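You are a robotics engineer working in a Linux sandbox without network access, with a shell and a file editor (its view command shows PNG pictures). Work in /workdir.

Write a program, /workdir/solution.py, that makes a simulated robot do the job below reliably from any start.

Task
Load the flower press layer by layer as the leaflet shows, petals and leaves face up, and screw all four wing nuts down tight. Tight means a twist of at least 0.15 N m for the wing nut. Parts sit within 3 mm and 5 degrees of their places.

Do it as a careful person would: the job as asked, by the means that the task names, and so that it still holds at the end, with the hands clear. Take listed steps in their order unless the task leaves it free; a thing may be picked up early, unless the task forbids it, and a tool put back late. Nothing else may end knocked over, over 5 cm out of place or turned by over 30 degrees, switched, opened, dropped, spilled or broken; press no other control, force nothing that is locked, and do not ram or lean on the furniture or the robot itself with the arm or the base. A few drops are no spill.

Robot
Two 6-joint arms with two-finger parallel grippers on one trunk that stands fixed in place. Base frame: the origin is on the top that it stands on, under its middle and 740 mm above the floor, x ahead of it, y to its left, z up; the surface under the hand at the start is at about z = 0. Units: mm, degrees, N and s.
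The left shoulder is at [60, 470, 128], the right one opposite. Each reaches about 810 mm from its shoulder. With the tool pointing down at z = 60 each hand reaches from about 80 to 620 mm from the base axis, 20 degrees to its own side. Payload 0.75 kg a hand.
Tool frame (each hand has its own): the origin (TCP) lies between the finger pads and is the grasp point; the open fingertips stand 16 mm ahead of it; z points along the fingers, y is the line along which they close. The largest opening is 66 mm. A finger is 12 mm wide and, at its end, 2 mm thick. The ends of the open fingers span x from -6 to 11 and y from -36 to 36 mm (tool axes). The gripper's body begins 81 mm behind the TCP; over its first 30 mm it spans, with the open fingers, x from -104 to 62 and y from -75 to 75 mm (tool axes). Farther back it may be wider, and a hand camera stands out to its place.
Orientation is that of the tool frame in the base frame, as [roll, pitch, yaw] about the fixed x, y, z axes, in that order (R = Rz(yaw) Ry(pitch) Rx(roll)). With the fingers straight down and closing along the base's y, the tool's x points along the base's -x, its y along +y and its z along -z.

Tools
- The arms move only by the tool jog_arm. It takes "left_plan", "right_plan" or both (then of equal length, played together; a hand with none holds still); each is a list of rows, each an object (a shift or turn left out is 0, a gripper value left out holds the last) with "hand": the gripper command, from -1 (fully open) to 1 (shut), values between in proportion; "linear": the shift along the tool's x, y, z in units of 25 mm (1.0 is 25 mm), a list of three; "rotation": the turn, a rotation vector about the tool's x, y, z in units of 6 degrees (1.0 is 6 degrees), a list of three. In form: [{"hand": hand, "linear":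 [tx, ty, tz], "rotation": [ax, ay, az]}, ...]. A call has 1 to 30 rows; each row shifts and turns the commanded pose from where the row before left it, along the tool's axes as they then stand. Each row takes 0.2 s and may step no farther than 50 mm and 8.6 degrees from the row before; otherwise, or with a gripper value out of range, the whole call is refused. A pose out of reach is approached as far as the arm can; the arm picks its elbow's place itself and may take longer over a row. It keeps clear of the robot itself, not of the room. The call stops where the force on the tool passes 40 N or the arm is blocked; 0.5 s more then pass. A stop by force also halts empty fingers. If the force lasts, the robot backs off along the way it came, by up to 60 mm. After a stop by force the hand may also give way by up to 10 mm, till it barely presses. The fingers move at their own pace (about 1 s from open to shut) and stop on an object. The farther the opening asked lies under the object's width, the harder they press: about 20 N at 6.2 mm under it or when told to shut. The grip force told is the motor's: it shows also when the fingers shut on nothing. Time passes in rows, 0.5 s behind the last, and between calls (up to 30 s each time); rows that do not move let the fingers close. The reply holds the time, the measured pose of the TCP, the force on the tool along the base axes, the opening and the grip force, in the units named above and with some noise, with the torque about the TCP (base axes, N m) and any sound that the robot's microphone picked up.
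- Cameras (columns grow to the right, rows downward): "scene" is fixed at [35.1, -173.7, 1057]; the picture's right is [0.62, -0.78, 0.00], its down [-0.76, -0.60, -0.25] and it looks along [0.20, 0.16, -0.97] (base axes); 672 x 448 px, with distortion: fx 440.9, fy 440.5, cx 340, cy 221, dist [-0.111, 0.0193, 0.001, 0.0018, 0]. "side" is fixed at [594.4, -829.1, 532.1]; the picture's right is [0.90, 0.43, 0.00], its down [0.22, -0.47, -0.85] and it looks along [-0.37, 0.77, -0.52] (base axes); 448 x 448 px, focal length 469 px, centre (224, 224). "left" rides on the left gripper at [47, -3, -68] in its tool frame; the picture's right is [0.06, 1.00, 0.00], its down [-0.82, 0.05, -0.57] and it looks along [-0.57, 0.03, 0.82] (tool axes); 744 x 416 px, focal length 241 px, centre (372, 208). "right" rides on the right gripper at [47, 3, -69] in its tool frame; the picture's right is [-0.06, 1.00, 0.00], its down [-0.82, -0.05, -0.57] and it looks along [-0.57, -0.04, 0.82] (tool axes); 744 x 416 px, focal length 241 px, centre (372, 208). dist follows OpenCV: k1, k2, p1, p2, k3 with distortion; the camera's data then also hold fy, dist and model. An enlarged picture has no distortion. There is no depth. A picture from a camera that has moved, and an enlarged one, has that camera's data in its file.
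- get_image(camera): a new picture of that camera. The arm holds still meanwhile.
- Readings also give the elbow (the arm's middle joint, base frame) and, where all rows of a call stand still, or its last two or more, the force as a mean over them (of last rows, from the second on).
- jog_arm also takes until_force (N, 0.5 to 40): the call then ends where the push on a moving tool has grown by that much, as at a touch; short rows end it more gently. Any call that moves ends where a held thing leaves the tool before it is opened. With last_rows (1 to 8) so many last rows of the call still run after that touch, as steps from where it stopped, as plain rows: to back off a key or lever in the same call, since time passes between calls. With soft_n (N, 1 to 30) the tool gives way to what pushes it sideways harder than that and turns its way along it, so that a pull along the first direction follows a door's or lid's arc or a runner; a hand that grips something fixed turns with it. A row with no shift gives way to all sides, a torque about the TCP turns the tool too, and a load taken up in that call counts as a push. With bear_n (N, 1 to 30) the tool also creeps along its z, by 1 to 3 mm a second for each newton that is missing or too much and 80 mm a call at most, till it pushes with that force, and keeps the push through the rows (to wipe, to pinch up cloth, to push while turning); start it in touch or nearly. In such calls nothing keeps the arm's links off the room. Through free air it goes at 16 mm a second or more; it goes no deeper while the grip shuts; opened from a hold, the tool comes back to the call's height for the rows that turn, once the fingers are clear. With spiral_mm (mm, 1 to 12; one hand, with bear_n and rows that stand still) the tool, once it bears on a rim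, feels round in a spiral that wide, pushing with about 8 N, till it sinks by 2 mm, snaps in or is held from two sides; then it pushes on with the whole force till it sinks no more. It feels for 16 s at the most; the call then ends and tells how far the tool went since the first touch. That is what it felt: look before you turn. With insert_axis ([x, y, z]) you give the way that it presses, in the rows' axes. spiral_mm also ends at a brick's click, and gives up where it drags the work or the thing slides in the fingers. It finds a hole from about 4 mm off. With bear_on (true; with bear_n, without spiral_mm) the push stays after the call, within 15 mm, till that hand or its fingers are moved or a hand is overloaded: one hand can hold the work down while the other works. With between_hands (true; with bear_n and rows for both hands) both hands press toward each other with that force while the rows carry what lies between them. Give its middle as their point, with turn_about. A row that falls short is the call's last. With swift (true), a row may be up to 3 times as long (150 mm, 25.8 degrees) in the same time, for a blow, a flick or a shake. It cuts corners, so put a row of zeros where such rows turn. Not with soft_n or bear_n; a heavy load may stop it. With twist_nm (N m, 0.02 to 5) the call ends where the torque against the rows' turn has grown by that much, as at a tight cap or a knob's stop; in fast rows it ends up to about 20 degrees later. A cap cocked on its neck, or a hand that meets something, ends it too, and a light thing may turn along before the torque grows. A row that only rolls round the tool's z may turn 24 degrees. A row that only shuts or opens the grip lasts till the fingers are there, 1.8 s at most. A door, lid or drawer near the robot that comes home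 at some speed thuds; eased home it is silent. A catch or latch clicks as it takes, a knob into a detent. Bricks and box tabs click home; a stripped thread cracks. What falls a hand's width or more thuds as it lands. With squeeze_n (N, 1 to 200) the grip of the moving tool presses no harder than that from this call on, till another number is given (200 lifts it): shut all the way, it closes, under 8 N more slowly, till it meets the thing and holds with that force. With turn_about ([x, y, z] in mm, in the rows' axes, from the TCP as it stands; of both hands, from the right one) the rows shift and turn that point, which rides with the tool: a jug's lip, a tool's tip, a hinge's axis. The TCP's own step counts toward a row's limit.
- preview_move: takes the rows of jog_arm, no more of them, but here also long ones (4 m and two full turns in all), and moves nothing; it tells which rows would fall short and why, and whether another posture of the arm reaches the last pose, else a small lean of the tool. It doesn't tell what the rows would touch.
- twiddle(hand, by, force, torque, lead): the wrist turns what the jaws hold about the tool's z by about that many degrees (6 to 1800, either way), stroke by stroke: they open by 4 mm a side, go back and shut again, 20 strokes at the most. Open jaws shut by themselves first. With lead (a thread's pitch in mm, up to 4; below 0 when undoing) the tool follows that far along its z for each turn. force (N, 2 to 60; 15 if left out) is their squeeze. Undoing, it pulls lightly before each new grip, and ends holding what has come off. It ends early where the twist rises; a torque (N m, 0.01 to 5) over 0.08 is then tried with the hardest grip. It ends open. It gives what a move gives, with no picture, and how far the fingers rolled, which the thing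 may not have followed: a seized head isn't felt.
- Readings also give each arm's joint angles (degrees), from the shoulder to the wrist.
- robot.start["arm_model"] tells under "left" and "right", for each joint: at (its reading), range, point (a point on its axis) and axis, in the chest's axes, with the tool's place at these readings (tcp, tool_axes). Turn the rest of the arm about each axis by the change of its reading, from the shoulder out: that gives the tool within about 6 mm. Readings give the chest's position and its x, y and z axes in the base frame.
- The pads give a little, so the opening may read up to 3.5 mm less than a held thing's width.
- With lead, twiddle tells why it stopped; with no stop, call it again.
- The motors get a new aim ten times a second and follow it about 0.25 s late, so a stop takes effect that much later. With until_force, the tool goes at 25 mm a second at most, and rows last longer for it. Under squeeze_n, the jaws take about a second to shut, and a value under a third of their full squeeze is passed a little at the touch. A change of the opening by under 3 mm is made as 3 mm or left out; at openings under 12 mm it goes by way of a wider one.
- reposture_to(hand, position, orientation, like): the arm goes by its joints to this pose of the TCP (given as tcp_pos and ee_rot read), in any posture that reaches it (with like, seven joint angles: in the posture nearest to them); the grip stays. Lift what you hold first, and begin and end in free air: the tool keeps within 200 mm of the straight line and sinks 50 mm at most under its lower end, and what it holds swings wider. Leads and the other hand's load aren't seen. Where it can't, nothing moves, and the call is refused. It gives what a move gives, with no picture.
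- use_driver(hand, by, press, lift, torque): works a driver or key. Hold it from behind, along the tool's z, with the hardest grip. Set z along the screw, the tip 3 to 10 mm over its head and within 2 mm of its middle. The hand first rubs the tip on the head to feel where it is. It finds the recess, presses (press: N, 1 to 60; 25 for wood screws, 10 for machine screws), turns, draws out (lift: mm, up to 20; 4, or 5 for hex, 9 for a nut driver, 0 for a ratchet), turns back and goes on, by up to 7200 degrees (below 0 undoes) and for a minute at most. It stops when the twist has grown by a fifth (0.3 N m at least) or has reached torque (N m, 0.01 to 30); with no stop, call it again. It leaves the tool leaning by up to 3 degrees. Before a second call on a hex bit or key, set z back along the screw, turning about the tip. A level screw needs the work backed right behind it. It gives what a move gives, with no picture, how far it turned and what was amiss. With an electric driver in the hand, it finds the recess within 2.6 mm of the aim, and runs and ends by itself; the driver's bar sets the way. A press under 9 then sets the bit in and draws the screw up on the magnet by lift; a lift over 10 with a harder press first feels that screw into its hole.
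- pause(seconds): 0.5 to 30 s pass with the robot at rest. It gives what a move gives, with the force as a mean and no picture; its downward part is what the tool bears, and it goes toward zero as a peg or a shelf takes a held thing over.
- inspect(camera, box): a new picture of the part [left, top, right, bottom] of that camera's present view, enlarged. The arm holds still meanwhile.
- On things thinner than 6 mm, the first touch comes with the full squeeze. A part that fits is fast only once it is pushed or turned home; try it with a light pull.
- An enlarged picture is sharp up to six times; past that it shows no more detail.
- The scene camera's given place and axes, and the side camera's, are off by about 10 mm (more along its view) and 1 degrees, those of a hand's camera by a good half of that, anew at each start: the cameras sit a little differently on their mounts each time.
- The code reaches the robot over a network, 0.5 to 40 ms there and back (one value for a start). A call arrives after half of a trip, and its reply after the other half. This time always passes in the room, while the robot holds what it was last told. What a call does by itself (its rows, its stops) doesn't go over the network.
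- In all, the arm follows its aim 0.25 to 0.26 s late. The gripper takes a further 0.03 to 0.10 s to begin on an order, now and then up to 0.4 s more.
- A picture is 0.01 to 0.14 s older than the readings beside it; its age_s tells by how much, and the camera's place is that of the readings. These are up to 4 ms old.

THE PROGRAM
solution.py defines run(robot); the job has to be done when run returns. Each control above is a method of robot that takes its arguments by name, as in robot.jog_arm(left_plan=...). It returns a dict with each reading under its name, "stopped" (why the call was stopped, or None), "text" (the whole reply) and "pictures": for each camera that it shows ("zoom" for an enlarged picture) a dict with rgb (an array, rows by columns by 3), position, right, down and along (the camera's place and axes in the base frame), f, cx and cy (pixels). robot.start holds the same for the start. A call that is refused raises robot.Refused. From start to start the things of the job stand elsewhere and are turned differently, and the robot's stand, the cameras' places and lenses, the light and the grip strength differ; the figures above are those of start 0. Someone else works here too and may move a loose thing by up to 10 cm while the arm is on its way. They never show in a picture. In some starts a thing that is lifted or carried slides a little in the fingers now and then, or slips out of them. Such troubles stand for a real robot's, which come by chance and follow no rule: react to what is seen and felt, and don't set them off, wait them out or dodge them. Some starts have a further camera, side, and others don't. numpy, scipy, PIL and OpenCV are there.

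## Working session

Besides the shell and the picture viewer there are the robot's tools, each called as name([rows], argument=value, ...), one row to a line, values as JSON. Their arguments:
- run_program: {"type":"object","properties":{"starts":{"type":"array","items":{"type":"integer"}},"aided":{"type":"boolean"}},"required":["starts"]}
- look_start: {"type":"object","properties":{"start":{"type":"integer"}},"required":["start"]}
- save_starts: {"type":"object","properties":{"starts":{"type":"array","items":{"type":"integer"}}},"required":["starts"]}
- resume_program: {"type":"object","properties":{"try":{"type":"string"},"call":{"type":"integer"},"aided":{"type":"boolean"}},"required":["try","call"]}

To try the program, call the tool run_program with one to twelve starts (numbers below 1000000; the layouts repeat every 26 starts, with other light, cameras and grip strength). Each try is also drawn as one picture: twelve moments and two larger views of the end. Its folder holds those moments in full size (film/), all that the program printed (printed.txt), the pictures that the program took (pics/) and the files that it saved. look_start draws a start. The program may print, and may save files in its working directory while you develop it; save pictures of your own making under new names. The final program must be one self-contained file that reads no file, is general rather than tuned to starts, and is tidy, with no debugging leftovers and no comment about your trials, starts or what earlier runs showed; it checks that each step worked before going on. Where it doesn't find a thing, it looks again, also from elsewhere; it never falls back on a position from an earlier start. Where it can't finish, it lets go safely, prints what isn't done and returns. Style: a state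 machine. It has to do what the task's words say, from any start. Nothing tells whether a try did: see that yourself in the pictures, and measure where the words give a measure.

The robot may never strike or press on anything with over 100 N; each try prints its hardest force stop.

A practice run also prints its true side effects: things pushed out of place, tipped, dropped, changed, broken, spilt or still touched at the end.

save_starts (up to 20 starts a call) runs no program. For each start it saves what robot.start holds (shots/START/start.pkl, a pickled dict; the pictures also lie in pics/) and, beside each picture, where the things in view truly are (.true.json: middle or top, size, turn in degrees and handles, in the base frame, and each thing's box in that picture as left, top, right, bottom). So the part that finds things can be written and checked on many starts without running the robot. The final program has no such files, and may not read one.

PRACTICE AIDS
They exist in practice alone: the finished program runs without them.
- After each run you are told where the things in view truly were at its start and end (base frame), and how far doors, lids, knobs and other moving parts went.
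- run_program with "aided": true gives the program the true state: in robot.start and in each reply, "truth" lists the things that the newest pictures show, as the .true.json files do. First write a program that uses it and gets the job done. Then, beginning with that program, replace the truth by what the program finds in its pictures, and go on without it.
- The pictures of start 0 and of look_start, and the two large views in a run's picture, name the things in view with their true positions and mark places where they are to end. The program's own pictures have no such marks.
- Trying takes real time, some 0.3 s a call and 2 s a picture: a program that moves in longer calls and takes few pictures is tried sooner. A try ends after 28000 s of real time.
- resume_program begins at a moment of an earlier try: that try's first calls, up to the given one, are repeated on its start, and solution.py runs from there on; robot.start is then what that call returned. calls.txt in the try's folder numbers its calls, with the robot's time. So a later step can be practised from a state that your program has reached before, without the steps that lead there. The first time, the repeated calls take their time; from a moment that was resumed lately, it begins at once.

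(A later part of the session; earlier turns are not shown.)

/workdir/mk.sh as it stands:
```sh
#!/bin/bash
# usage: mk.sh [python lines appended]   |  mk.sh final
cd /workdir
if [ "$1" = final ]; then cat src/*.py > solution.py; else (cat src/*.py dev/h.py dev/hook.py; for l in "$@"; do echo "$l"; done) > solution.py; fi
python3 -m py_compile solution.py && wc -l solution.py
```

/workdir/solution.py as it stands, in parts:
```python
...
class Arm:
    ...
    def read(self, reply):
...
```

```bash
cd /workdir && sed -n 430,860p src/h_job.py
```

```text
            fit = self.spot_nut(number)
            if fit.score > SURE and apart(fit.pose, place) < 2.5 and fit.pose[2, 3] < place[2, 3] + 2:
                break
            stopped = arm.send(arm.line(shift(z=30) @ arm.goal, 6))
            if stopped or not arm.holds:
                break
        else:
            raise Trouble("the nut does not take the thread")
        press.add(number, place)
        self.parts.remove(part)
        self.let_go(place)
        return State.RUN_DOWN

    def run_down(self):
        """Spins a nut down, in half turns, till it is close over its collar."""
        arm = self.arm
        self.reach_nut(self.press.loose[0], 8)
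        for stroke in range(9):
            if stroke:
                self.roll(-20, 22)
            arm.grip(0, squeeze_n=200)
            stopped = arm.gap > 15.5 or self.roll(160, 18 if stroke < 6 else 9, twist_nm=0.1)
            arm.grip(NUT.opening)
            if stopped:
                break
        self.press.loose.pop(0)
        arm.rise(125)
        return State.CHOOSE

    def tighten(self):
        """Gives a nut one slow stroke. The nuts take turns, crosswise, till none gives any more."""
        arm, press = self.arm, self.press
        number = next(iter(press.nuts))
        self.reach_nut(number, 4.5)
        arm.grip(0, squeeze_n=200)
        if not 9 < arm.gap < 15.5:
            raise Trouble("the fingers are not on the nut")
        first = arm.joints[5]
        while arm.aim[5] < 160 and arm.torque[2] < TIGHT:
            self.roll(arm.aim[5] + (2 if arm.torque[2] > 0.2 else 5), 5)
        tight = arm.torque[2] >= TIGHT
        self.tight = self.tight | {number} if tight and arm.joints[5] - first < SLIP + 20 else set()
        if tight:
            press.nuts[number] = press.nuts.pop(number)
        self.roll(arm.joints[5] - 2, 5)
        arm.grip(NUT.opening)
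        arm.rise(125)
        return State.CHOOSE

    def recover(self):
        """Puts back what the hand holds, and has everything looked for anew."""
        if self.setbacks > 8:
            return State.FINISH
        if self.arm.load and not self.arm.holds:
            self.lost_at = self.arm.carried[:2, 3]
        self.press_found, self.press_searched = False, False
        self.stud_checked = self.press.wanted in LEAFLET
        self.surveyed.discard(self.arm)
        self.empty_hand()
        return State.CHOOSE

    def finish(self):
        press = self.press
        missing = [f"the {kind.name} is not laid" for kind in LEAFLET[len(press.layers):]]
        missing += [f"{4 - len(done)} {what}" for done, what in (
            (press.collars, "collars are not on"), (self.tight, "wing nuts are not tight")) if len(done) < 4]
        print("Not done: " + "; ".join(missing) if missing else "The press is loaded and screwed down.")
        self.empty_hand()
        self.mind()
        self.arm.travel(PARKING[self.arm.side])
        return State.DONE

    # -- Looking ------------------------------------------------------------

    def use(self, arm):
        """Only one arm is over the work at a time."""
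        if arm is not self.arm:
            self.arm.travel(PARKING[self.arm.side])
            self.arm = arm

    def mind(self, but=None, press=None):
        """Has the hand keep clear of the press and of all parts but one."""
        things = self.parts + [press or self.press] * (self.press.pose is not None)
        self.room.furnish([thing for thing in things if thing is not but])

    def lookouts(self, side):
        """The places to look at, first where a part was lost; they shift after each trouble."""
        places = [self.lost_at] * (self.lost_at is not None and side == self.arm.side) + LOOKOUTS[side]
        return places + carry(turn(2, 137 * self.setbacks), [50 * (self.setbacks > 1), 0, 0])[:2]

    def overlook(self, place):
        """A picture of the table around a place."""
        arm = self.arm
        arm.opening = OPEN
        options = [(abs(lean - 4) + abs(yaw) / 4 + (400 - distance) / 5, (yaw, lean, distance))
                   for yaw in range(-90, 91, 15) for lean in range(-20, 41, 6) for distance in (400, 350)]

        def effort(view):
            tool = arm.viewpoint(np.r_[place, 0], *view)
            return 2 * arm.effort(tool) + self.room.intrusion(carry(tool, HAND_POINTS), 30)

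        arm.travel(arm.viewpoint(np.r_[place, 0], *easiest(options, effort, 300)))
        return arm.shoot(box=FREE_FIELD)

    def hunt_press(self, shot):
        """The likeliest poses of the press in a picture, with its ends the way round that they were."""
        before = 0 if self.press.pose is None else yaw_of(self.press.pose)
        return [guess @ turn(2, 180 * (abs(wrap(yaw_of(guess) - before)) > 90))
                for guess in hunt(shot, PLANK, self.press.top - 7, 7, True, 3)]

    def find_sheets(self, shot, found):
        self.mat[self.arm] = colour_of_mat(shot)
        rests = [(RACK_TOP, 2, 0.7)] + [(0, 2, 0.7), (RACK_TOP / 2, 8, 10)] * (self.setbacks > 0)
        for z, play, tilt in rests:
            for guess in hunt(shot, SHEET, z + 3, 2.5, False, 12):
                if all(apart(guess, thing.pose) > 25 for thing in found + [self.press]):
                    fit = Fit(shot, CARD.shape, guess @ shift(z=z), 4, 4, (4, play, tilt, 4))
                    kind = fit.score > 0.75 and kind_of_sheet(fit, self.mat[self.arm])
                    if kind and shot.shows(carry(fit.view, kind.shape.corners)).mean() > 0.7:
                        found.append(Part(kind, fit.pose))

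    def find_board(self, shot, found):
        if BOARD not in self.press.layers + [part.kind for part in found]:
            for guess in hunt(shot, PLANK, 8, 5, True, 3):
                if apart(guess, self.press.pose) > 60:
                    fit = fit_wood(shot, BOARD.shape, guess, [1], False)
                    if fit.score > 0.72:
                        found.append(Part(BOARD, levelled(fit.pose)))
                        return

    def find_small_parts(self, shot, found):
        for kind, point in specks(shot, [self.press] + [part for part in found if part.kind is BOARD]):
            if all(apart(point, part.pose) > 20 for part in found):
                fit = fit_small_part(self.arm.shoot_at(NUT.shape, shift(*point), 15), kind, point)
                if fit.score > min(0.5, self.sure):
                    found.append(Part(kind, fit.pose))

    def spot(self, shape, pose, slack, doubt, slack_yaw, rolls=(0,)):
        """Fits a thing near where it should be, in an enlarged picture."""
        arm = self.arm
        shot = arm.shoot_at(shape, pose, 8 + slack)
        if arm.load:
            shot.cover(arm.load.shape, arm.carried, 2)
        return best_fit((Fit(shot, shape, pose @ turn(2, roll), slack * share, slack_yaw * share, doubt)
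                         for roll in rolls for share in (1, 0.4, 0)), 0.85 if len(rolls) > 1 else 0.8)

    def sight(self, slack):
        """Measures anew where the press stands."""
        fit = self.spot(self.press.shape, self.press.pose, slack, (3, 2, 0.7, 3), slack / 2)
        if fit.score < 0.5:
            raise Trouble("the press is not where it was")
        self.press.pose = levelled(fit.pose, STUD_TOP)

    def spot_stud(self, number):
        """The pose of a stud's foot, from its tip near the place that the whole press has given."""
        press, foot = self.press, self.press.stud(number)
        floor = press.top + COLLAR.height * (number in press.collars)
        tip = Shape([stud((0, 0), floor - 3)], [(circle(2.05, 16), STUD_TOP)], [prism(circle(20), 0, floor)])
        fit = self.spot(tip, foot, 2, (1.5, 0.1, 0.1, 0.1), 0)
        return levelled(fit.pose, STUD_TOP) if fit.score > 0.5 and apart(fit.pose, foot) < 1.5 else foot

    def spot_nut(self, number):
        """Fits the nut on a stud, however it is turned. Till it is run down, it may sit aslant."""
        press, foot = self.press, self.press.stud(number)
        down = number in press.nuts and number not in press.loose
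        heights = np.linspace(press.top + COLLAR.height + 0.5, STUD_TOP - 2, 3)[::1 if down else -1]
        shot = self.arm.shoot_at(NUT.shape, foot @ shift(z=heights[1]), 10)
        return best_fit((Fit(shot, NUT.shape, foot @ level(0, 0, z, yaw), 3, 10, (2, 1, 0.5 if down else 5, 10))
                         for z in heights for yaw in range(0, 180, 20)), 0.85)

    def count_part(self):
        """Counts the collar or nut that goes on next if it is seen on its stud, and tells whether it is."""
        press, number = self.press, self.press.free_stud
        if press.wanted is COLLAR:
            place = press.stud(number) @ shift(z=press.top)
            fit, enough = self.spot(COLLAR.shape, place, 3, (2, 2, 0.5, 0.1), 0), SURE
        else:
            place = press.stud(number) @ shift(z=STUD_TOP - 2)
            fit, enough = self.spot_nut(number), 0.73
        if fit.score < enough or apart(fit.pose, place) > 3 or abs(fit.pose[2, 3] - place[2, 3]) > 4:
            return False
        press.add(number, levelled(fit.pose))
        return True

    def check_load(self):
        """Measures how the load sits in the fingers; returns how far it has shifted there."""
        arm, shape = self.arm, self.arm.load.shape
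        shot = arm.shoot_at(shape, arm.carried, 14)
        pivot = arm.tool @ shift(4, 0, FINGERTIP - 4)
        round_one = arm.load.kind is COLLAR
        fits = (Fit(shot, shape, pivot @ shift(x=slide) @ turn(1, pitch) @ inverse(pivot) @ arm.carried,
                    3, 0 if round_one else 3, (2, 2, 3, 0.1 if round_one else 3))
                for slide in (0, -6, 6) for pitch in (0, -8, 8, -16, 16, -26, 26))
        fit = next(fits)
        if fit.score < 0.8:
            fit = max(fit, best_fit(fits), key=lambda other: other.score + 0.15 * (other is fit))
        if fit.score < 0.5 or not arm.holds:
            raise Trouble(f"the {arm.load.kind.name} is not in the fingers as it should be")
        shifted = np.linalg.norm(carry(fit.pose, shape.corners) - carry(arm.carried, shape.corners), axis=1).max()
        arm.hold = inverse(arm.tool) @ fit.pose
        return shifted

    # -- Handling -----------------------------------------------------------

    def next_part(self):
        """The part to take next: one that was lost, else an upright one, and the nearest to the press."""
        parts = [part for part in self.parts if part.kind is self.press.wanted]
        if not parts:
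            raise Trouble(f"no {self.press.wanted.name} is to be seen")
        if self.lost_at is not None:
            return min(parts, key=lambda part: apart(part.pose, self.lost_at))
        return min(parts, key=lambda part: (sum(apart(tool, part.pose) < 30 for tool in self.attempts),
                                            part.lies, apart(part.pose, self.press.pose)))

    def seat(self, grip):
        """The press's pose, turned end for end if the arm lays a layer in this grip better so."""
        return easiest([(0, self.press.pose @ turn(2, flip)) for flip in (0, 180)], lambda seat: max(
            self.arm.effort(seat @ shift(z=z) @ grip, floor=STUD_TOP + 20)
            for z in (self.press.top + 2, STUD_TOP + 8)), 150)

    def choose_grip(self, part, press=None, limit=None):
        """The best grip on a part: the left hand's on a sheet, the right hand's on the rest."""
        arm = self.left if part.kind in SHEETS else self.right
        self.mind(part, press)
        floor = 0 if part.on_table else max(Room.CLUTTER, part.floor + 3)

        def effort(grip):
            tool = part.frame @ grip
            failed = sum(apart(tool, other) < 20 and abs(tool - other)[:3, :3].max() < 0.15 for other in self.attempts)
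            return arm.effort(tool, part.opening, floor) + 30 * failed

        return easiest(part.grips, effort, limit or 80 + 30 * self.setbacks,
                       lambda grip: arm.permits(part.frame @ grip))

    def can_grip(self, part, press=None):
        try:
            return self.choose_grip(part, press, 55) is not None
        except Trouble:
            return False

    def hemmed_in(self):
        """The parts from which the loaded press would keep the hand."""
        loaded = Press(LEAFLET, self.press.pose)
        return [part for part in self.parts if part.on_table and distance(part, [loaded.pose]) < 60
                and not self.can_grip(part, self.press if part.kind in SHEETS else loaded)]

    def go_down(self, tool, pace=9, exact=False):
        stopped = (self.arm.creep if exact else self.arm.lower)(tool, pace)
        if stopped:
            raise Trouble(stopped)

    def pick(self, part, grip):
        """Homes in on a part by sight, grips it and lifts it a little. The tool's pose
        is kept among the attempts till the part has been delivered."""
        arm, kind = self.arm, part.kind
        self.attempts.append(part.frame @ grip)
        hover = np.ptp(carry(part.pose, part.shape.corners)[:, 2]) - carry(grip, [4, 0, FINGERTIP])[2] + 11
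        tilt, yaw = (4 if tilt_of(part.pose) > 2 else 1), (0 if kind is COLLAR and not part.lies else 1)
        arm.opening = part.opening
        arm.travel(arm.over(shift(z=hover) @ part.frame @ grip, 42))
        for attempt in range(5):
            slack = 3 if attempt else 10
            doubt = (slack / 2.5 + 1, 2, tilt, 0.1 + 4 * yaw)
            fit = self.spot(part.shape, part.pose, slack, doubt, 0.7 * slack * yaw, ROLLS[:1 + 2 * part.lies])
            if fit.score < self.sure:
                raise Trouble(f"the {kind.name} is not where it was")
            part.pose = fit.pose
            miss = carry(inverse(arm.tool), (shift(z=hover) @ part.frame @ grip)[:3, 3])
            if attempt and abs(miss[1]) < 1.2 and np.linalg.norm(miss) < 3:
                break
            arm.settle(shift(z=hover) @ part.frame @ grip, 0.8)
        self.attempts[-1] = part.frame @ grip
        self.go_down(self.attempts[-1], 7, exact=True)
        arm.ease()
        arm.grip(0, squeeze_n=6 if part.lies else kind.squeeze)
        arm.load, arm.hold, arm.width = part, inverse(arm.tool) @ part.pose, arm.gap
        if not arm.holds:
            raise Trouble(f"the fingers missed the {kind.name}")
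        arm.rise(arm.tool[2, 3] + 14, 8)
        if kind in SHEETS:
            arm.stand_off(130)
        if not part.turns_in(grip):
            self.check_load()
        self.lost_at = None

    def let_go(self, pose):
        """Opens the fingers on a part that should come to rest in a pose."""
        arm, part = self.arm, self.arm.load
        arm.grip(min(part.opening, arm.gap + 14))
        part.pose, arm.load = pose, None
        self.attempts.pop()

    def set_aside(self, part, path):
        """Takes a part to a roomy spot off the press's path. A lying one is stood up there
        if the grip allows it; if not, it is laid so that the next grip will."""
        arm, kind = self.arm, part.kind
        grip = self.choose_grip(part)
        swing, then = 0, grip if kind is BOARD else upright_grip(kind, 0, 0)
        if part.lies and not part.droop and np.allclose(grip, tipping_grip(kind)):
            swing = 70
        elif part.lies:
            swing, then = 0 if part.turns_in(grip) else part.droop, tipping_grip(kind)
        load = np.vstack([carry(inverse(part.frame @ grip) @ part.pose, part.shape.corners), finger_points(0)])
        put = grounded(turn(1, -swing) @ grip, load)
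        frame = easiest(self.free_spots(part, path),
                        lambda frame: sum(arm.effort(frame @ way, part.opening) for way in (put, then)))
        self.pick(part, grip)
        arm.travel(shift(z=30) @ frame @ put)
        if not part.turns_in(grip):
            self.check_load()
        tool = grounded(frame @ put, np.vstack([carry(arm.hold, part.shape.corners), finger_points(arm.gap)]))
        arm.settle(shift(z=15) @ tool, 2)
        self.go_down(tool, 6, exact=True)
        self.let_go(arm.carried)
        arm.play(arm.line(arm.goal @ shift(z=-25), 15))
        arm.opening = OPEN
        arm.play(arm.line(arm.goal @ shift(z=-35), 15))
        if kind is not BOARD:
            point = carry(part.pose, part.shape.corners).mean(0) * [1, 1, 0]
            shot = arm.shoot_at(NUT.shape, shift(*point), 35)
            near = [speck for seen, speck in specks(shot, []) if seen is kind and apart(speck, point) < 35]
            fit = best_fit((fit_small_part(shot, kind, place) for place in [point] + near), 0.75)
            if fit.score < self.sure:
                raise Trouble(f"the {kind.name} has not stayed where it was put")
            part.pose = fit.pose

    def free_spots(self, part, path):
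        """Places on the table for a part, each with a bias against the far ones."""
        room = 115 if part.kind is BOARD else 50
        others = [other for other in self.parts if other is not part]
        for reach, heading in itertools.product(range(260, 441, 30), range(-30, 80, 6)):
            spot = (shift(*SHOULDERS["right"][:2]) @ turn(2, heading) @ shift(reach))[:3, 3]
            if (self.room.at(self.room.space, spot) > room and all(apart(spot, pose) > room + 100 for pose in path)
                    and all(apart(spot, other.pose) > room + (85 if other.kind is BOARD else 10) for other in others)):
                yield from ((apart(spot, part.pose) / 40, shift(*spot) @ turn(2, yaw)) for yaw in range(0, 360, 20))

    def hold_over(self, number, wrist):
        """Brings the collar or nut in the hand just over a stud's tip, by sight, with the wrist
        near an angle. Returns the poses of the stud's foot and of the tool."""
        arm, press = self.arm, self.press

        def over(foot, yaw, height):
            if tilt_of(pointing_down(0) @ arm.hold) > 12:
                raise Trouble(f"the {arm.load.kind.name} hangs aslant in the fingers")
            return foot @ level(0, 0, STUD_TOP + height, yaw) @ inverse(arm.hold)

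        def effort(yaw):
            low = over(press.stud(number), yaw, -10)
            cost = arm.effort(low, arm.load.opening, STUD_TOP + 1)
            return cost if np.isinf(cost) else cost + abs(arm.need(low)[5] - wrist) / 8

        yaw = easiest([(0, yaw) for yaw in range(0, 360, 10)], effort)
        arm.travel(over(press.stud(number), yaw, 50))
        self.check_load()
        self.sight(10)
        arm.settle(over(press.stud(number), yaw, 32), 1)
        self.sight(2)
        foot = self.spot_stud(number)
        self.check_load()
        arm.settle(over(foot, yaw, 6), 0.45)
        return foot, over(foot, yaw, 6)

    def empty_hand(self):
        """Puts a load back where it was taken, opens the fingers and rises."""
        arm = self.arm
        if arm.holds:
            origin = self.attempts[-1]
            arm.travel(shift(z=25) @ origin)
            arm.settle(shift(z=15) @ origin, 2)
            arm.lower(shift(z=1) @ origin, 5)
        arm.grip(arm.load.opening if arm.load else max(arm.opening, NUT.opening))
        arm.load = None
        arm.rise(140)

    def line_up(self, goal, grip):
        """Brings the layer in the hand to a pose, by sight."""
        arm = self.arm
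        for attempt in range(5):
            self.check_load()
            if tilt_of(grip @ arm.hold) > 9:
                raise Trouble(f"the {arm.load.kind.name} hangs aslant in the fingers")
            corners = carry(inverse(goal) @ arm.carried, at_height(STUDS, 0))
            if attempt and np.linalg.norm(corners[:, :2] - STUDS, axis=1).max() < 0.9:
                return
            arm.settle(goal @ inverse(arm.hold), 0.5)

    def thread(self, goal):
        """Lowers the load past the studs' tips; tells whether it went freely."""
        arm = self.arm
        stopped = arm.lower(goal @ inverse(arm.hold), 4)
        return self.check_load() < 3.5 and not stopped and arm.carried[2, 3] < goal[2, 3] + 4

    # -- Screwing -----------------------------------------------------------

    def reach_nut(self, number, height):
        """Brings the open fingers round a nut on its stud, their tips at a height over its collar."""
        arm, press = self.arm, self.press

        def around(above):
            nut = press.pose @ press.nuts[number]
            nut[2, 3] = press.pose[2, 3] + press.top + COLLAR.height
            return min((nut @ body_grip(flip, height + above) for flip in (0, 180)),
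                       key=lambda tool: abs(70 + arm.body.joints(tool)[5]))

        arm.opening = NUT.opening
        arm.travel(around(50))
        self.sight(10)
        for attempt in range(4):
            fit = self.spot_nut(number)
            if fit.score < SURE or apart(fit.pose, press.stud(number)) > 4:
                if number in press.loose:
                    press.remove(number)
                raise Trouble("the nut is not to be seen on its stud")
            press.nuts[number] = inverse(press.pose) @ levelled(fit.pose)
            if attempt and apart(arm.tool, around(0)) < 1:
                break
            if abs(arm.joints[5] - arm.need(around(25))[5]) > 15:
                self.roll(arm.need(around(25))[5], 22)
            arm.settle(around(25), 0.6)
        self.go_down(around(0), 6, exact=True)

    def roll(self, angle, step, **options):
        """Turns the wrist alone to an angle, by so many degrees a row. Returns why it stopped short, or None."""
        arm = self.arm
        way = angle - arm.aim[5]
        return arm.send(arm.aim + np.outer(np.linspace(0, way, 2 + int(abs(way) / step))[1:], WRIST_ROLL), **options)


def run(robot):
    Job(robot).run()
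```

```bash
cd /workdir && cat dev/h.py dev/hook.py; tail -5 solution.py
```

```text
import pickle,os,sys,time,glob
np.set_printoptions(precision=2,suppress=True,linewidth=200)
def D(t): return t*[1,1,1,1/DEG,1/DEG,1/DEG]
class Proxy:
    """counts calls, keeps newest truth"""
    def __init__(s,r,n=0): s.r=r; s.n=n; s.start=r.start; s.Refused=r.Refused; s.truth=r.start.get('truth'); s.t=r.start.get('t',0); s.last=None
    def __getattr__(s,k):
        f=getattr(s.r,k)
        def g(**a):
            s.n+=1; x=f(**a); s.t=x.get('t',s.t); s.last=x
            with open('log.txt','a') as o:
                sd='left' if ('left_plan' in a or a.get('hand')=='left' or a.get('camera')=='left') else 'right'
                extra=[l for l in x['text'].split('\n') if not l.startswith(('t:','left_','right_','chest','left joints','right joints','stops so far'))]
                print(s.n,k,s.t,sd,len(a.get(sd+'_plan',[])),{u:v for u,v in a.items() if not u.endswith('plan') and u not in('box','like','orientation','position','camera')},*[x.get(sd+u,'') for u in('_tcp_pos','_joint angles','_wrist_force','_torque','_finger_gap','_grip_force')],*(extra if k not in('inspect','get_image') else []),file=o)
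            if x.get('truth') is not None and x.get('pictures'): s.truth=x['truth']
            if x.get('stopped') and 'held thing' not in x['stopped']: print(f'   [{s.n}] {k} stopped:',x['stopped'][:150])
            if x.get('sound') or 'ound' in x['text'].replace('round','').replace('found',''): print(f'   [{s.n}] sound:',[l for l in x['text'].split('\n') if 'ound' in l])
            return x
        return g
def _named(): return {id(v):k for k,v in globals().items() if isinstance(v,Shape) or (isinstance(v,type) and v.__module__==Shape.__module__)}
def dump(obj,path):
    N=_named()
    class P(pickle.Pickler):
        def persistent_id(s,o):
            if isinstance(o,Proxy): return 'ROBOT'
            return N.get(id(o))
    with open(path,'wb') as f: P(f,4).dump(obj)
def load(path,robot=None):
    class U(pickle.Unpickler):
        def persistent_load(s,k): return robot if k=='ROBOT' else globals()[k]
    return U(open(path,'rb')).load()
def overlay(fit,text=''):
    im=np.ascontiguousarray(fit.shot.rgb[...,::-1]).copy()
    if fit.count>=12:
        for p,o in zip(fit.shot.pixels(carry(fit.view,fit.edges.points)),fit.hits): cv2.circle(im,tuple(np.round(p*16).astype(int)),14,(0,255,0) if o else (0,0,255),-1,cv2.LINE_AA,4)
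    cv2.putText(im,f'{text} s={fit.score:.2f} n={fit.count}',(3,410),0,.6,(255,0,255),2)
    return im
def P6(T): return '(%.1f %.1f %.1f y%.1f t%.1f)'%(*T[:3,3],yaw_of(T),tilt_of(T))
def keep(robot,fit,text):
    os.makedirs('ov',exist_ok=True); cv2.imwrite(f'ov/{robot.n:04d}_{text}.jpg',overlay(fit,text))
    print(f'  [{robot.n}] {text} s={fit.score:.2f} n={fit.count} {P6(fit.pose)}')
def true_of(robot,name,pose):
    c=[t for t in robot.truth or [] if name in t['name']]
    if not c: return None
    t=min(c,key=lambda t:np.hypot(*(np.array(t['centre'][:2])-pose[:2,3])))
    return {k:v for k,v in t.items() if k not in('box','size')}


# ======== development hooks ========
STOP_AT=None
def _named(): return {id(v):k for k,v in globals().items() if isinstance(v,(Shape,Kind)) or (isinstance(v,type) and v.__module__==Shape.__module__)}
def dump(obj,path):
    N=_named()
    class P(pickle.Pickler):
        def persistent_id(s,o):
            if isinstance(o,Proxy): return 'ROBOT'
            if isinstance(o,State): return 'State.'+o.name
            return N.get(id(o))
    import gzip
    with gzip.open(path,'wb',1) as f: P(f,4).dump(obj)
def load(path,robot=None):
    import gzip
    class U(pickle.Unpickler):
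        def persistent_load(s,k): return robot if k=='ROBOT' else State[k[6:]] if k.startswith('State.') else globals()[k]
    return U(gzip.open(path,'rb')).load()
def LOG(*a):
    with open('trace.txt','a') as o: print(f'[{JOB.robot.n} {JOB.robot.t:.0f}s]',*a,file=o)
def _shape_name(sh):
    for k in (CARD,PINK,GREEN,WHITE,PAD,BOARD,COLLAR,NUT):
        if k.shape is sh: return k.name.replace(' ','_')
    return 'press' if len(sh.solids)>3 else 'stud' if len(sh.solids)==1 else 'fingers'
JOB=None
def install(job):
    global JOB; JOB=job
    os.makedirs('ov',exist_ok=True); os.makedirs('st',exist_ok=True); os.makedirs('sh',exist_ok=True)
    best={}
    def flush():
        for (n,name),(f,who) in best.items():
            cv2.imwrite(f'ov/{n:04d}_{name}.jpg',overlay(f,f'{n} {who} {name}'))
            with open('trace.txt','a') as o: print(f'    [{n}] {who} {name} s={f.score:.2f} n={f.count} {P6(f.pose)}',getattr(f,'looks',''),file=o)
        best.clear()
    init=Fit.__init__
    def fit_init(s,shot,shape,guess,*a,**k):
        init(s,shot,shape,guess,*a,**k); key=(shot.n,_shape_name(shape))
        fr=sys._getframe(1)
        while fr.f_code.co_name in('<genexpr>','best_fit','attempt','fit_wood','spot','spot_nut'): fr=fr.f_back
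        if key not in best or s.score>=best[key][0].score: best[key]=(s,fr.f_code.co_name)
    Fit.__init__=fit_init
    shoot=Arm.shoot
    def arm_shoot(a,*x,**k):
        flush(); s=shoot(a,*x,**k); s.n=job.robot.n
        with open(f'sh/{s.n:04d}.pkl','wb') as f: pickle.dump(dict(n=s.n,side=a.side,joints=s.joints,camera=s.camera,focal=s.focal,middle=s.middle,gap=a.gap,tool=a.tool,state=job.state.name,box=k.get('box'),truth=job.robot.truth,png=cv2.imencode('.jpg',s.rgb,[1,97,cv2.IMWRITE_JPEG_SAMPLING_FACTOR,cv2.IMWRITE_JPEG_SAMPLING_FACTOR_444])[1]),f)
        return s
    Arm.shoot=arm_shoot
    creep=Arm.creep
    def arm_creep(a,tool,*x):
        n=job.robot.n; r=creep(a,tool,*x); flush(); LOG('   creep',job.robot.n-n,'calls, miss',a.tool[:3,3]-tool[:3,3]); return r
    Arm.creep=arm_creep
    def wrapstate(st):
        f=getattr(Job,st.name.lower())
        def g(self):
            flush()
            if st is not State.CHOOSE:
                LOG('==',st.name,self.arm.side,'L%d C%d N%d'%(len(self.press.layers),len(self.press.collars),len(self.press.nuts)),P6(self.press.pose) if self.press.pose is not None else '')
                dump(self,f'st/{self.robot.n:04d}_{st.name}.pkl')
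                if STOP_AT and STOP_AT(self): print('stop at',st.name,self.robot.n,self.robot.t); return State.DONE
            try: return f(self)
            except Trouble as e: flush(); LOG('!! TROUBLE',e); print(f'[{self.robot.n}]',end=' '); raise
            finally:
                flush()
                if st is State.SURVEY: LOG('parts',*[f'{p.kind.name}{P6(p.pose)}' for p in self.parts if (p.kind in SHEETS)==(self.arm is self.left)])
                if st is State.CALIBRATE: LOG('misfits',np.round(self.calibration.misfits),self.arm.body.errors)
        setattr(Job,st.name.lower(),g)
    for st in State:
        if st is not State.DONE: wrapstate(st)
RESUME=None; FIX=None
def run(robot):
    if RESUME:
        n=int(os.path.basename(RESUME)[:4]); robot=Proxy(robot,n); job=load(RESUME,robot); job.mind(); job.troubles=Counter(); job.choices=Counter(); FIX and FIX(job)
    else: robot=Proxy(robot); job=Job(robot)
    install(job); job.run(); print('calls',robot.n,'time',robot.t)
def OLD(job,trouble=0):
    job.stud_checked,job.lost_at=True,None; job.press.loose=job.loose
    for a in (job.left,job.right): a.width=58 if a.load and a.load.kind in SHEETS else 12
    job.troubles[job.press.progress]=trouble
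def OLD(job,trouble=0):
    job.attempts=[job.origin] if job.arm.load else []
    job.troubles[job.press.progress]=trouble
def SHEET_DROPS(job,offsets):
    """practice only: lets sheets fall near the press, to see what the program makes of it"""
    job.drops=list(offsets); job.dropped=set()
def _install_drops():
    line_up=Job.line_up
    def f(s,goal,grip):
        k=len(s.press.layers)
        if getattr(s,'drops',None) and k not in s.dropped and s.arm.load.kind in SHEETS:
            s.dropped.add(k); x,y,yaw=s.drops.pop(0)
            s.arm.travel(goal@level(x,y,20,yaw)@grip); s.arm.grip(OPEN); s.robot.pause(seconds=1); s.robot.get_image(camera='side')
            raise Trouble(f'practice drop {x,y,yaw}')
        return line_up(s,goal,grip)
    Job.line_up=f
    hold_over=Job.hold_over
    def g(s,number,wrist):
        k=s.press.progress
        if getattr(s,'small_drops',None) and k not in s.dropped:
            s.dropped.add(k); x,y,h=s.small_drops.pop(0); a=s.arm
            t=easiest([(0,s.press.pose@level(x,y,s.press.top+h,yaw)@inverse(a.hold)) for yaw in range(0,360,20)],lambda t:a.effort(t,40,s.press.top+2),500)
            a.travel(shift(z=30)@t); a.lower(t); a.grip(40)
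            raise Trouble(f'practice drop {x,y,h}')
        return hold_over(s,number,wrist)
    Job.hold_over=g
_install_drops()
def SMALL_DROPS(job,offsets): job.small_drops=list(offsets); job.dropped=set()
def NEXT_OF(items):
    p='/workdir/counter.txt'; k=int(open(p).read()); open(p,'w').write(str(k+1)); return items[k]
def NEXT_OF(items):
    p='/workdir/counter.txt'; k=int(open(p).read()); open(p,'w').write(str(k+1)); return items[k]
STOP_AT=lambda j: j.setbacks>4 or len(j.press.layers)>4
RESUME="/workdir/runs/059_start215/st/0183_LAY_LAYER.pkl"
FIX=lambda j: (setattr(j,"press_searched",True),SHEET_DROPS(j,[(12,14,0),(8,0,0),(-8,2,0),(-15,-10,5),(0,27,0)]))
```

```bash
cd /workdir && ./mk.sh final && awk 'length>120' solution.py | wc -l && grep -n -i -E "debug|trial|earlier|practice|truth|open\(|pickle|import |TODO|start [0-9]" solution.py; python3 -m pyflakes solution.py 2>&1 | head; sed -n 1,60p solution.py; cp solution.py /tmp/final_074.py
```

```text
2259 solution.py
0
1:import enum
2:import itertools
3:from collections import Counter
4:from typing import NamedTuple
6:import cv2
7:import numpy as np
8:from scipy.spatial import ConvexHull
9:from scipy.spatial.transform import Rotation
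python3.13: No module named pyflakes
import enum
import itertools
from collections import Counter
from typing import NamedTuple

import cv2
import numpy as np
from scipy.spatial import ConvexHull
from scipy.spatial.transform import Rotation

cv2.setNumThreads(1)

# ---------------------------------------------------------------------------
# Geometry. Poses are 4 x 4 matrices; lengths are in mm, angles in degrees.
# A twist is a shift followed by a rotation vector in radians.
# ---------------------------------------------------------------------------
UP = np.array([0.0, 0.0, 1.0])
DEG = np.pi / 180


def turn(axis, angle):
    """The pose that turns by an angle about the x (0), y (1) or z (2) axis."""
    c, s = np.cos(angle * DEG), np.sin(angle * DEG)
    i, j = (axis + 1) % 3, (axis + 2) % 3
    pose = np.eye(4)
    pose[i, i], pose[i, j], pose[j, i], pose[j, j] = c, -s, s, c
    return pose


def shift(x=0.0, y=0.0, z=0.0):
    pose = np.eye(4)
    pose[:3, 3] = x, y, z
    return pose


def level(x, y, z, yaw):
    """The pose of a thing that stands level."""
    return shift(x, y, z) @ turn(2, yaw)


def inverse(pose):
    result = np.eye(4)
    result[:3, :3] = pose[:3, :3].T
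    result[:3, 3] = -pose[:3, 3] @ pose[:3, :3]
    return result


def carry(pose, points):
    return np.asarray(points, float) @ pose[:3, :3].T + pose[:3, 3]


def from_twist(twist):
    pose = shift(*twist[:3])
    pose[:3, :3] = cv2.Rodrigues(np.array(twist[3:], float))[0]
    return pose


def to_twist(pose):
    return np.r_[pose[:3, 3], Rotation.from_matrix(pose[:3, :3]).as_rotvec()]
```

```bash
cd /workdir && cat > dev/names.py <<'E'
import ast,builtins,symtable,re,sys
src=open('solution.py').read(); tree=ast.parse(src)
top=symtable.symtable(src,'s','exec')
defined={s.get_name() for s in top.get_symbols() if s.is_assigned() or s.is_imported() or s.is_namespace()}
def walk(t):
    for s in t.get_symbols():
        if s.is_global() and s.is_referenced() and s.get_name() not in defined and not hasattr(builtins,s.get_name()): print('undefined',s.get_name(),'in',t.get_name())
    for c in t.get_children(): walk(c)
walk(top)
words=re.findall(r'\w+',src)
from collections import Counter
C=Counter(words)
for n in ast.walk(tree):
    if isinstance(n,(ast.FunctionDef,ast.ClassDef)) and C[n.name]<2 and C[n.name.upper()]<1: print('unused',n.name)
for n in defined:
    if C[n]<2: print('unused global',n)
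E
python3 dev/names.py
```

```text
undefined self in top
```

```bash
cd /workdir && python3 - <<'E'
import symtable
src=open('solution.py').read()
top=symtable.symtable(src,'s','exec')
def walk(t,path):
    for s in t.get_symbols():
        if s.get_name()=='self' and s.is_global(): print(path,t.get_name(),t.get_lineno())
    for c in t.get_children(): walk(c,path+[t.get_name()])
walk(top,[])
E
grep -n "def top" -A3 solution.py
```

```text
['top', 'Press'] top 308
308:    def top(self):
309-        return BASE_TOP + sum(kind.height - 0.15 for kind in self.layers)
310-
311-    def stud(self, number):
--
456:    def top_view(self, corner, size, cell, z):
457-        """The colours on a level grid, and which of its cells are in plain view."""
458-        cells = np.indices(size).reshape(2, -1).T
459-        points = carry(inverse(self.camera), at_height(corner + cells * cell, z))
```

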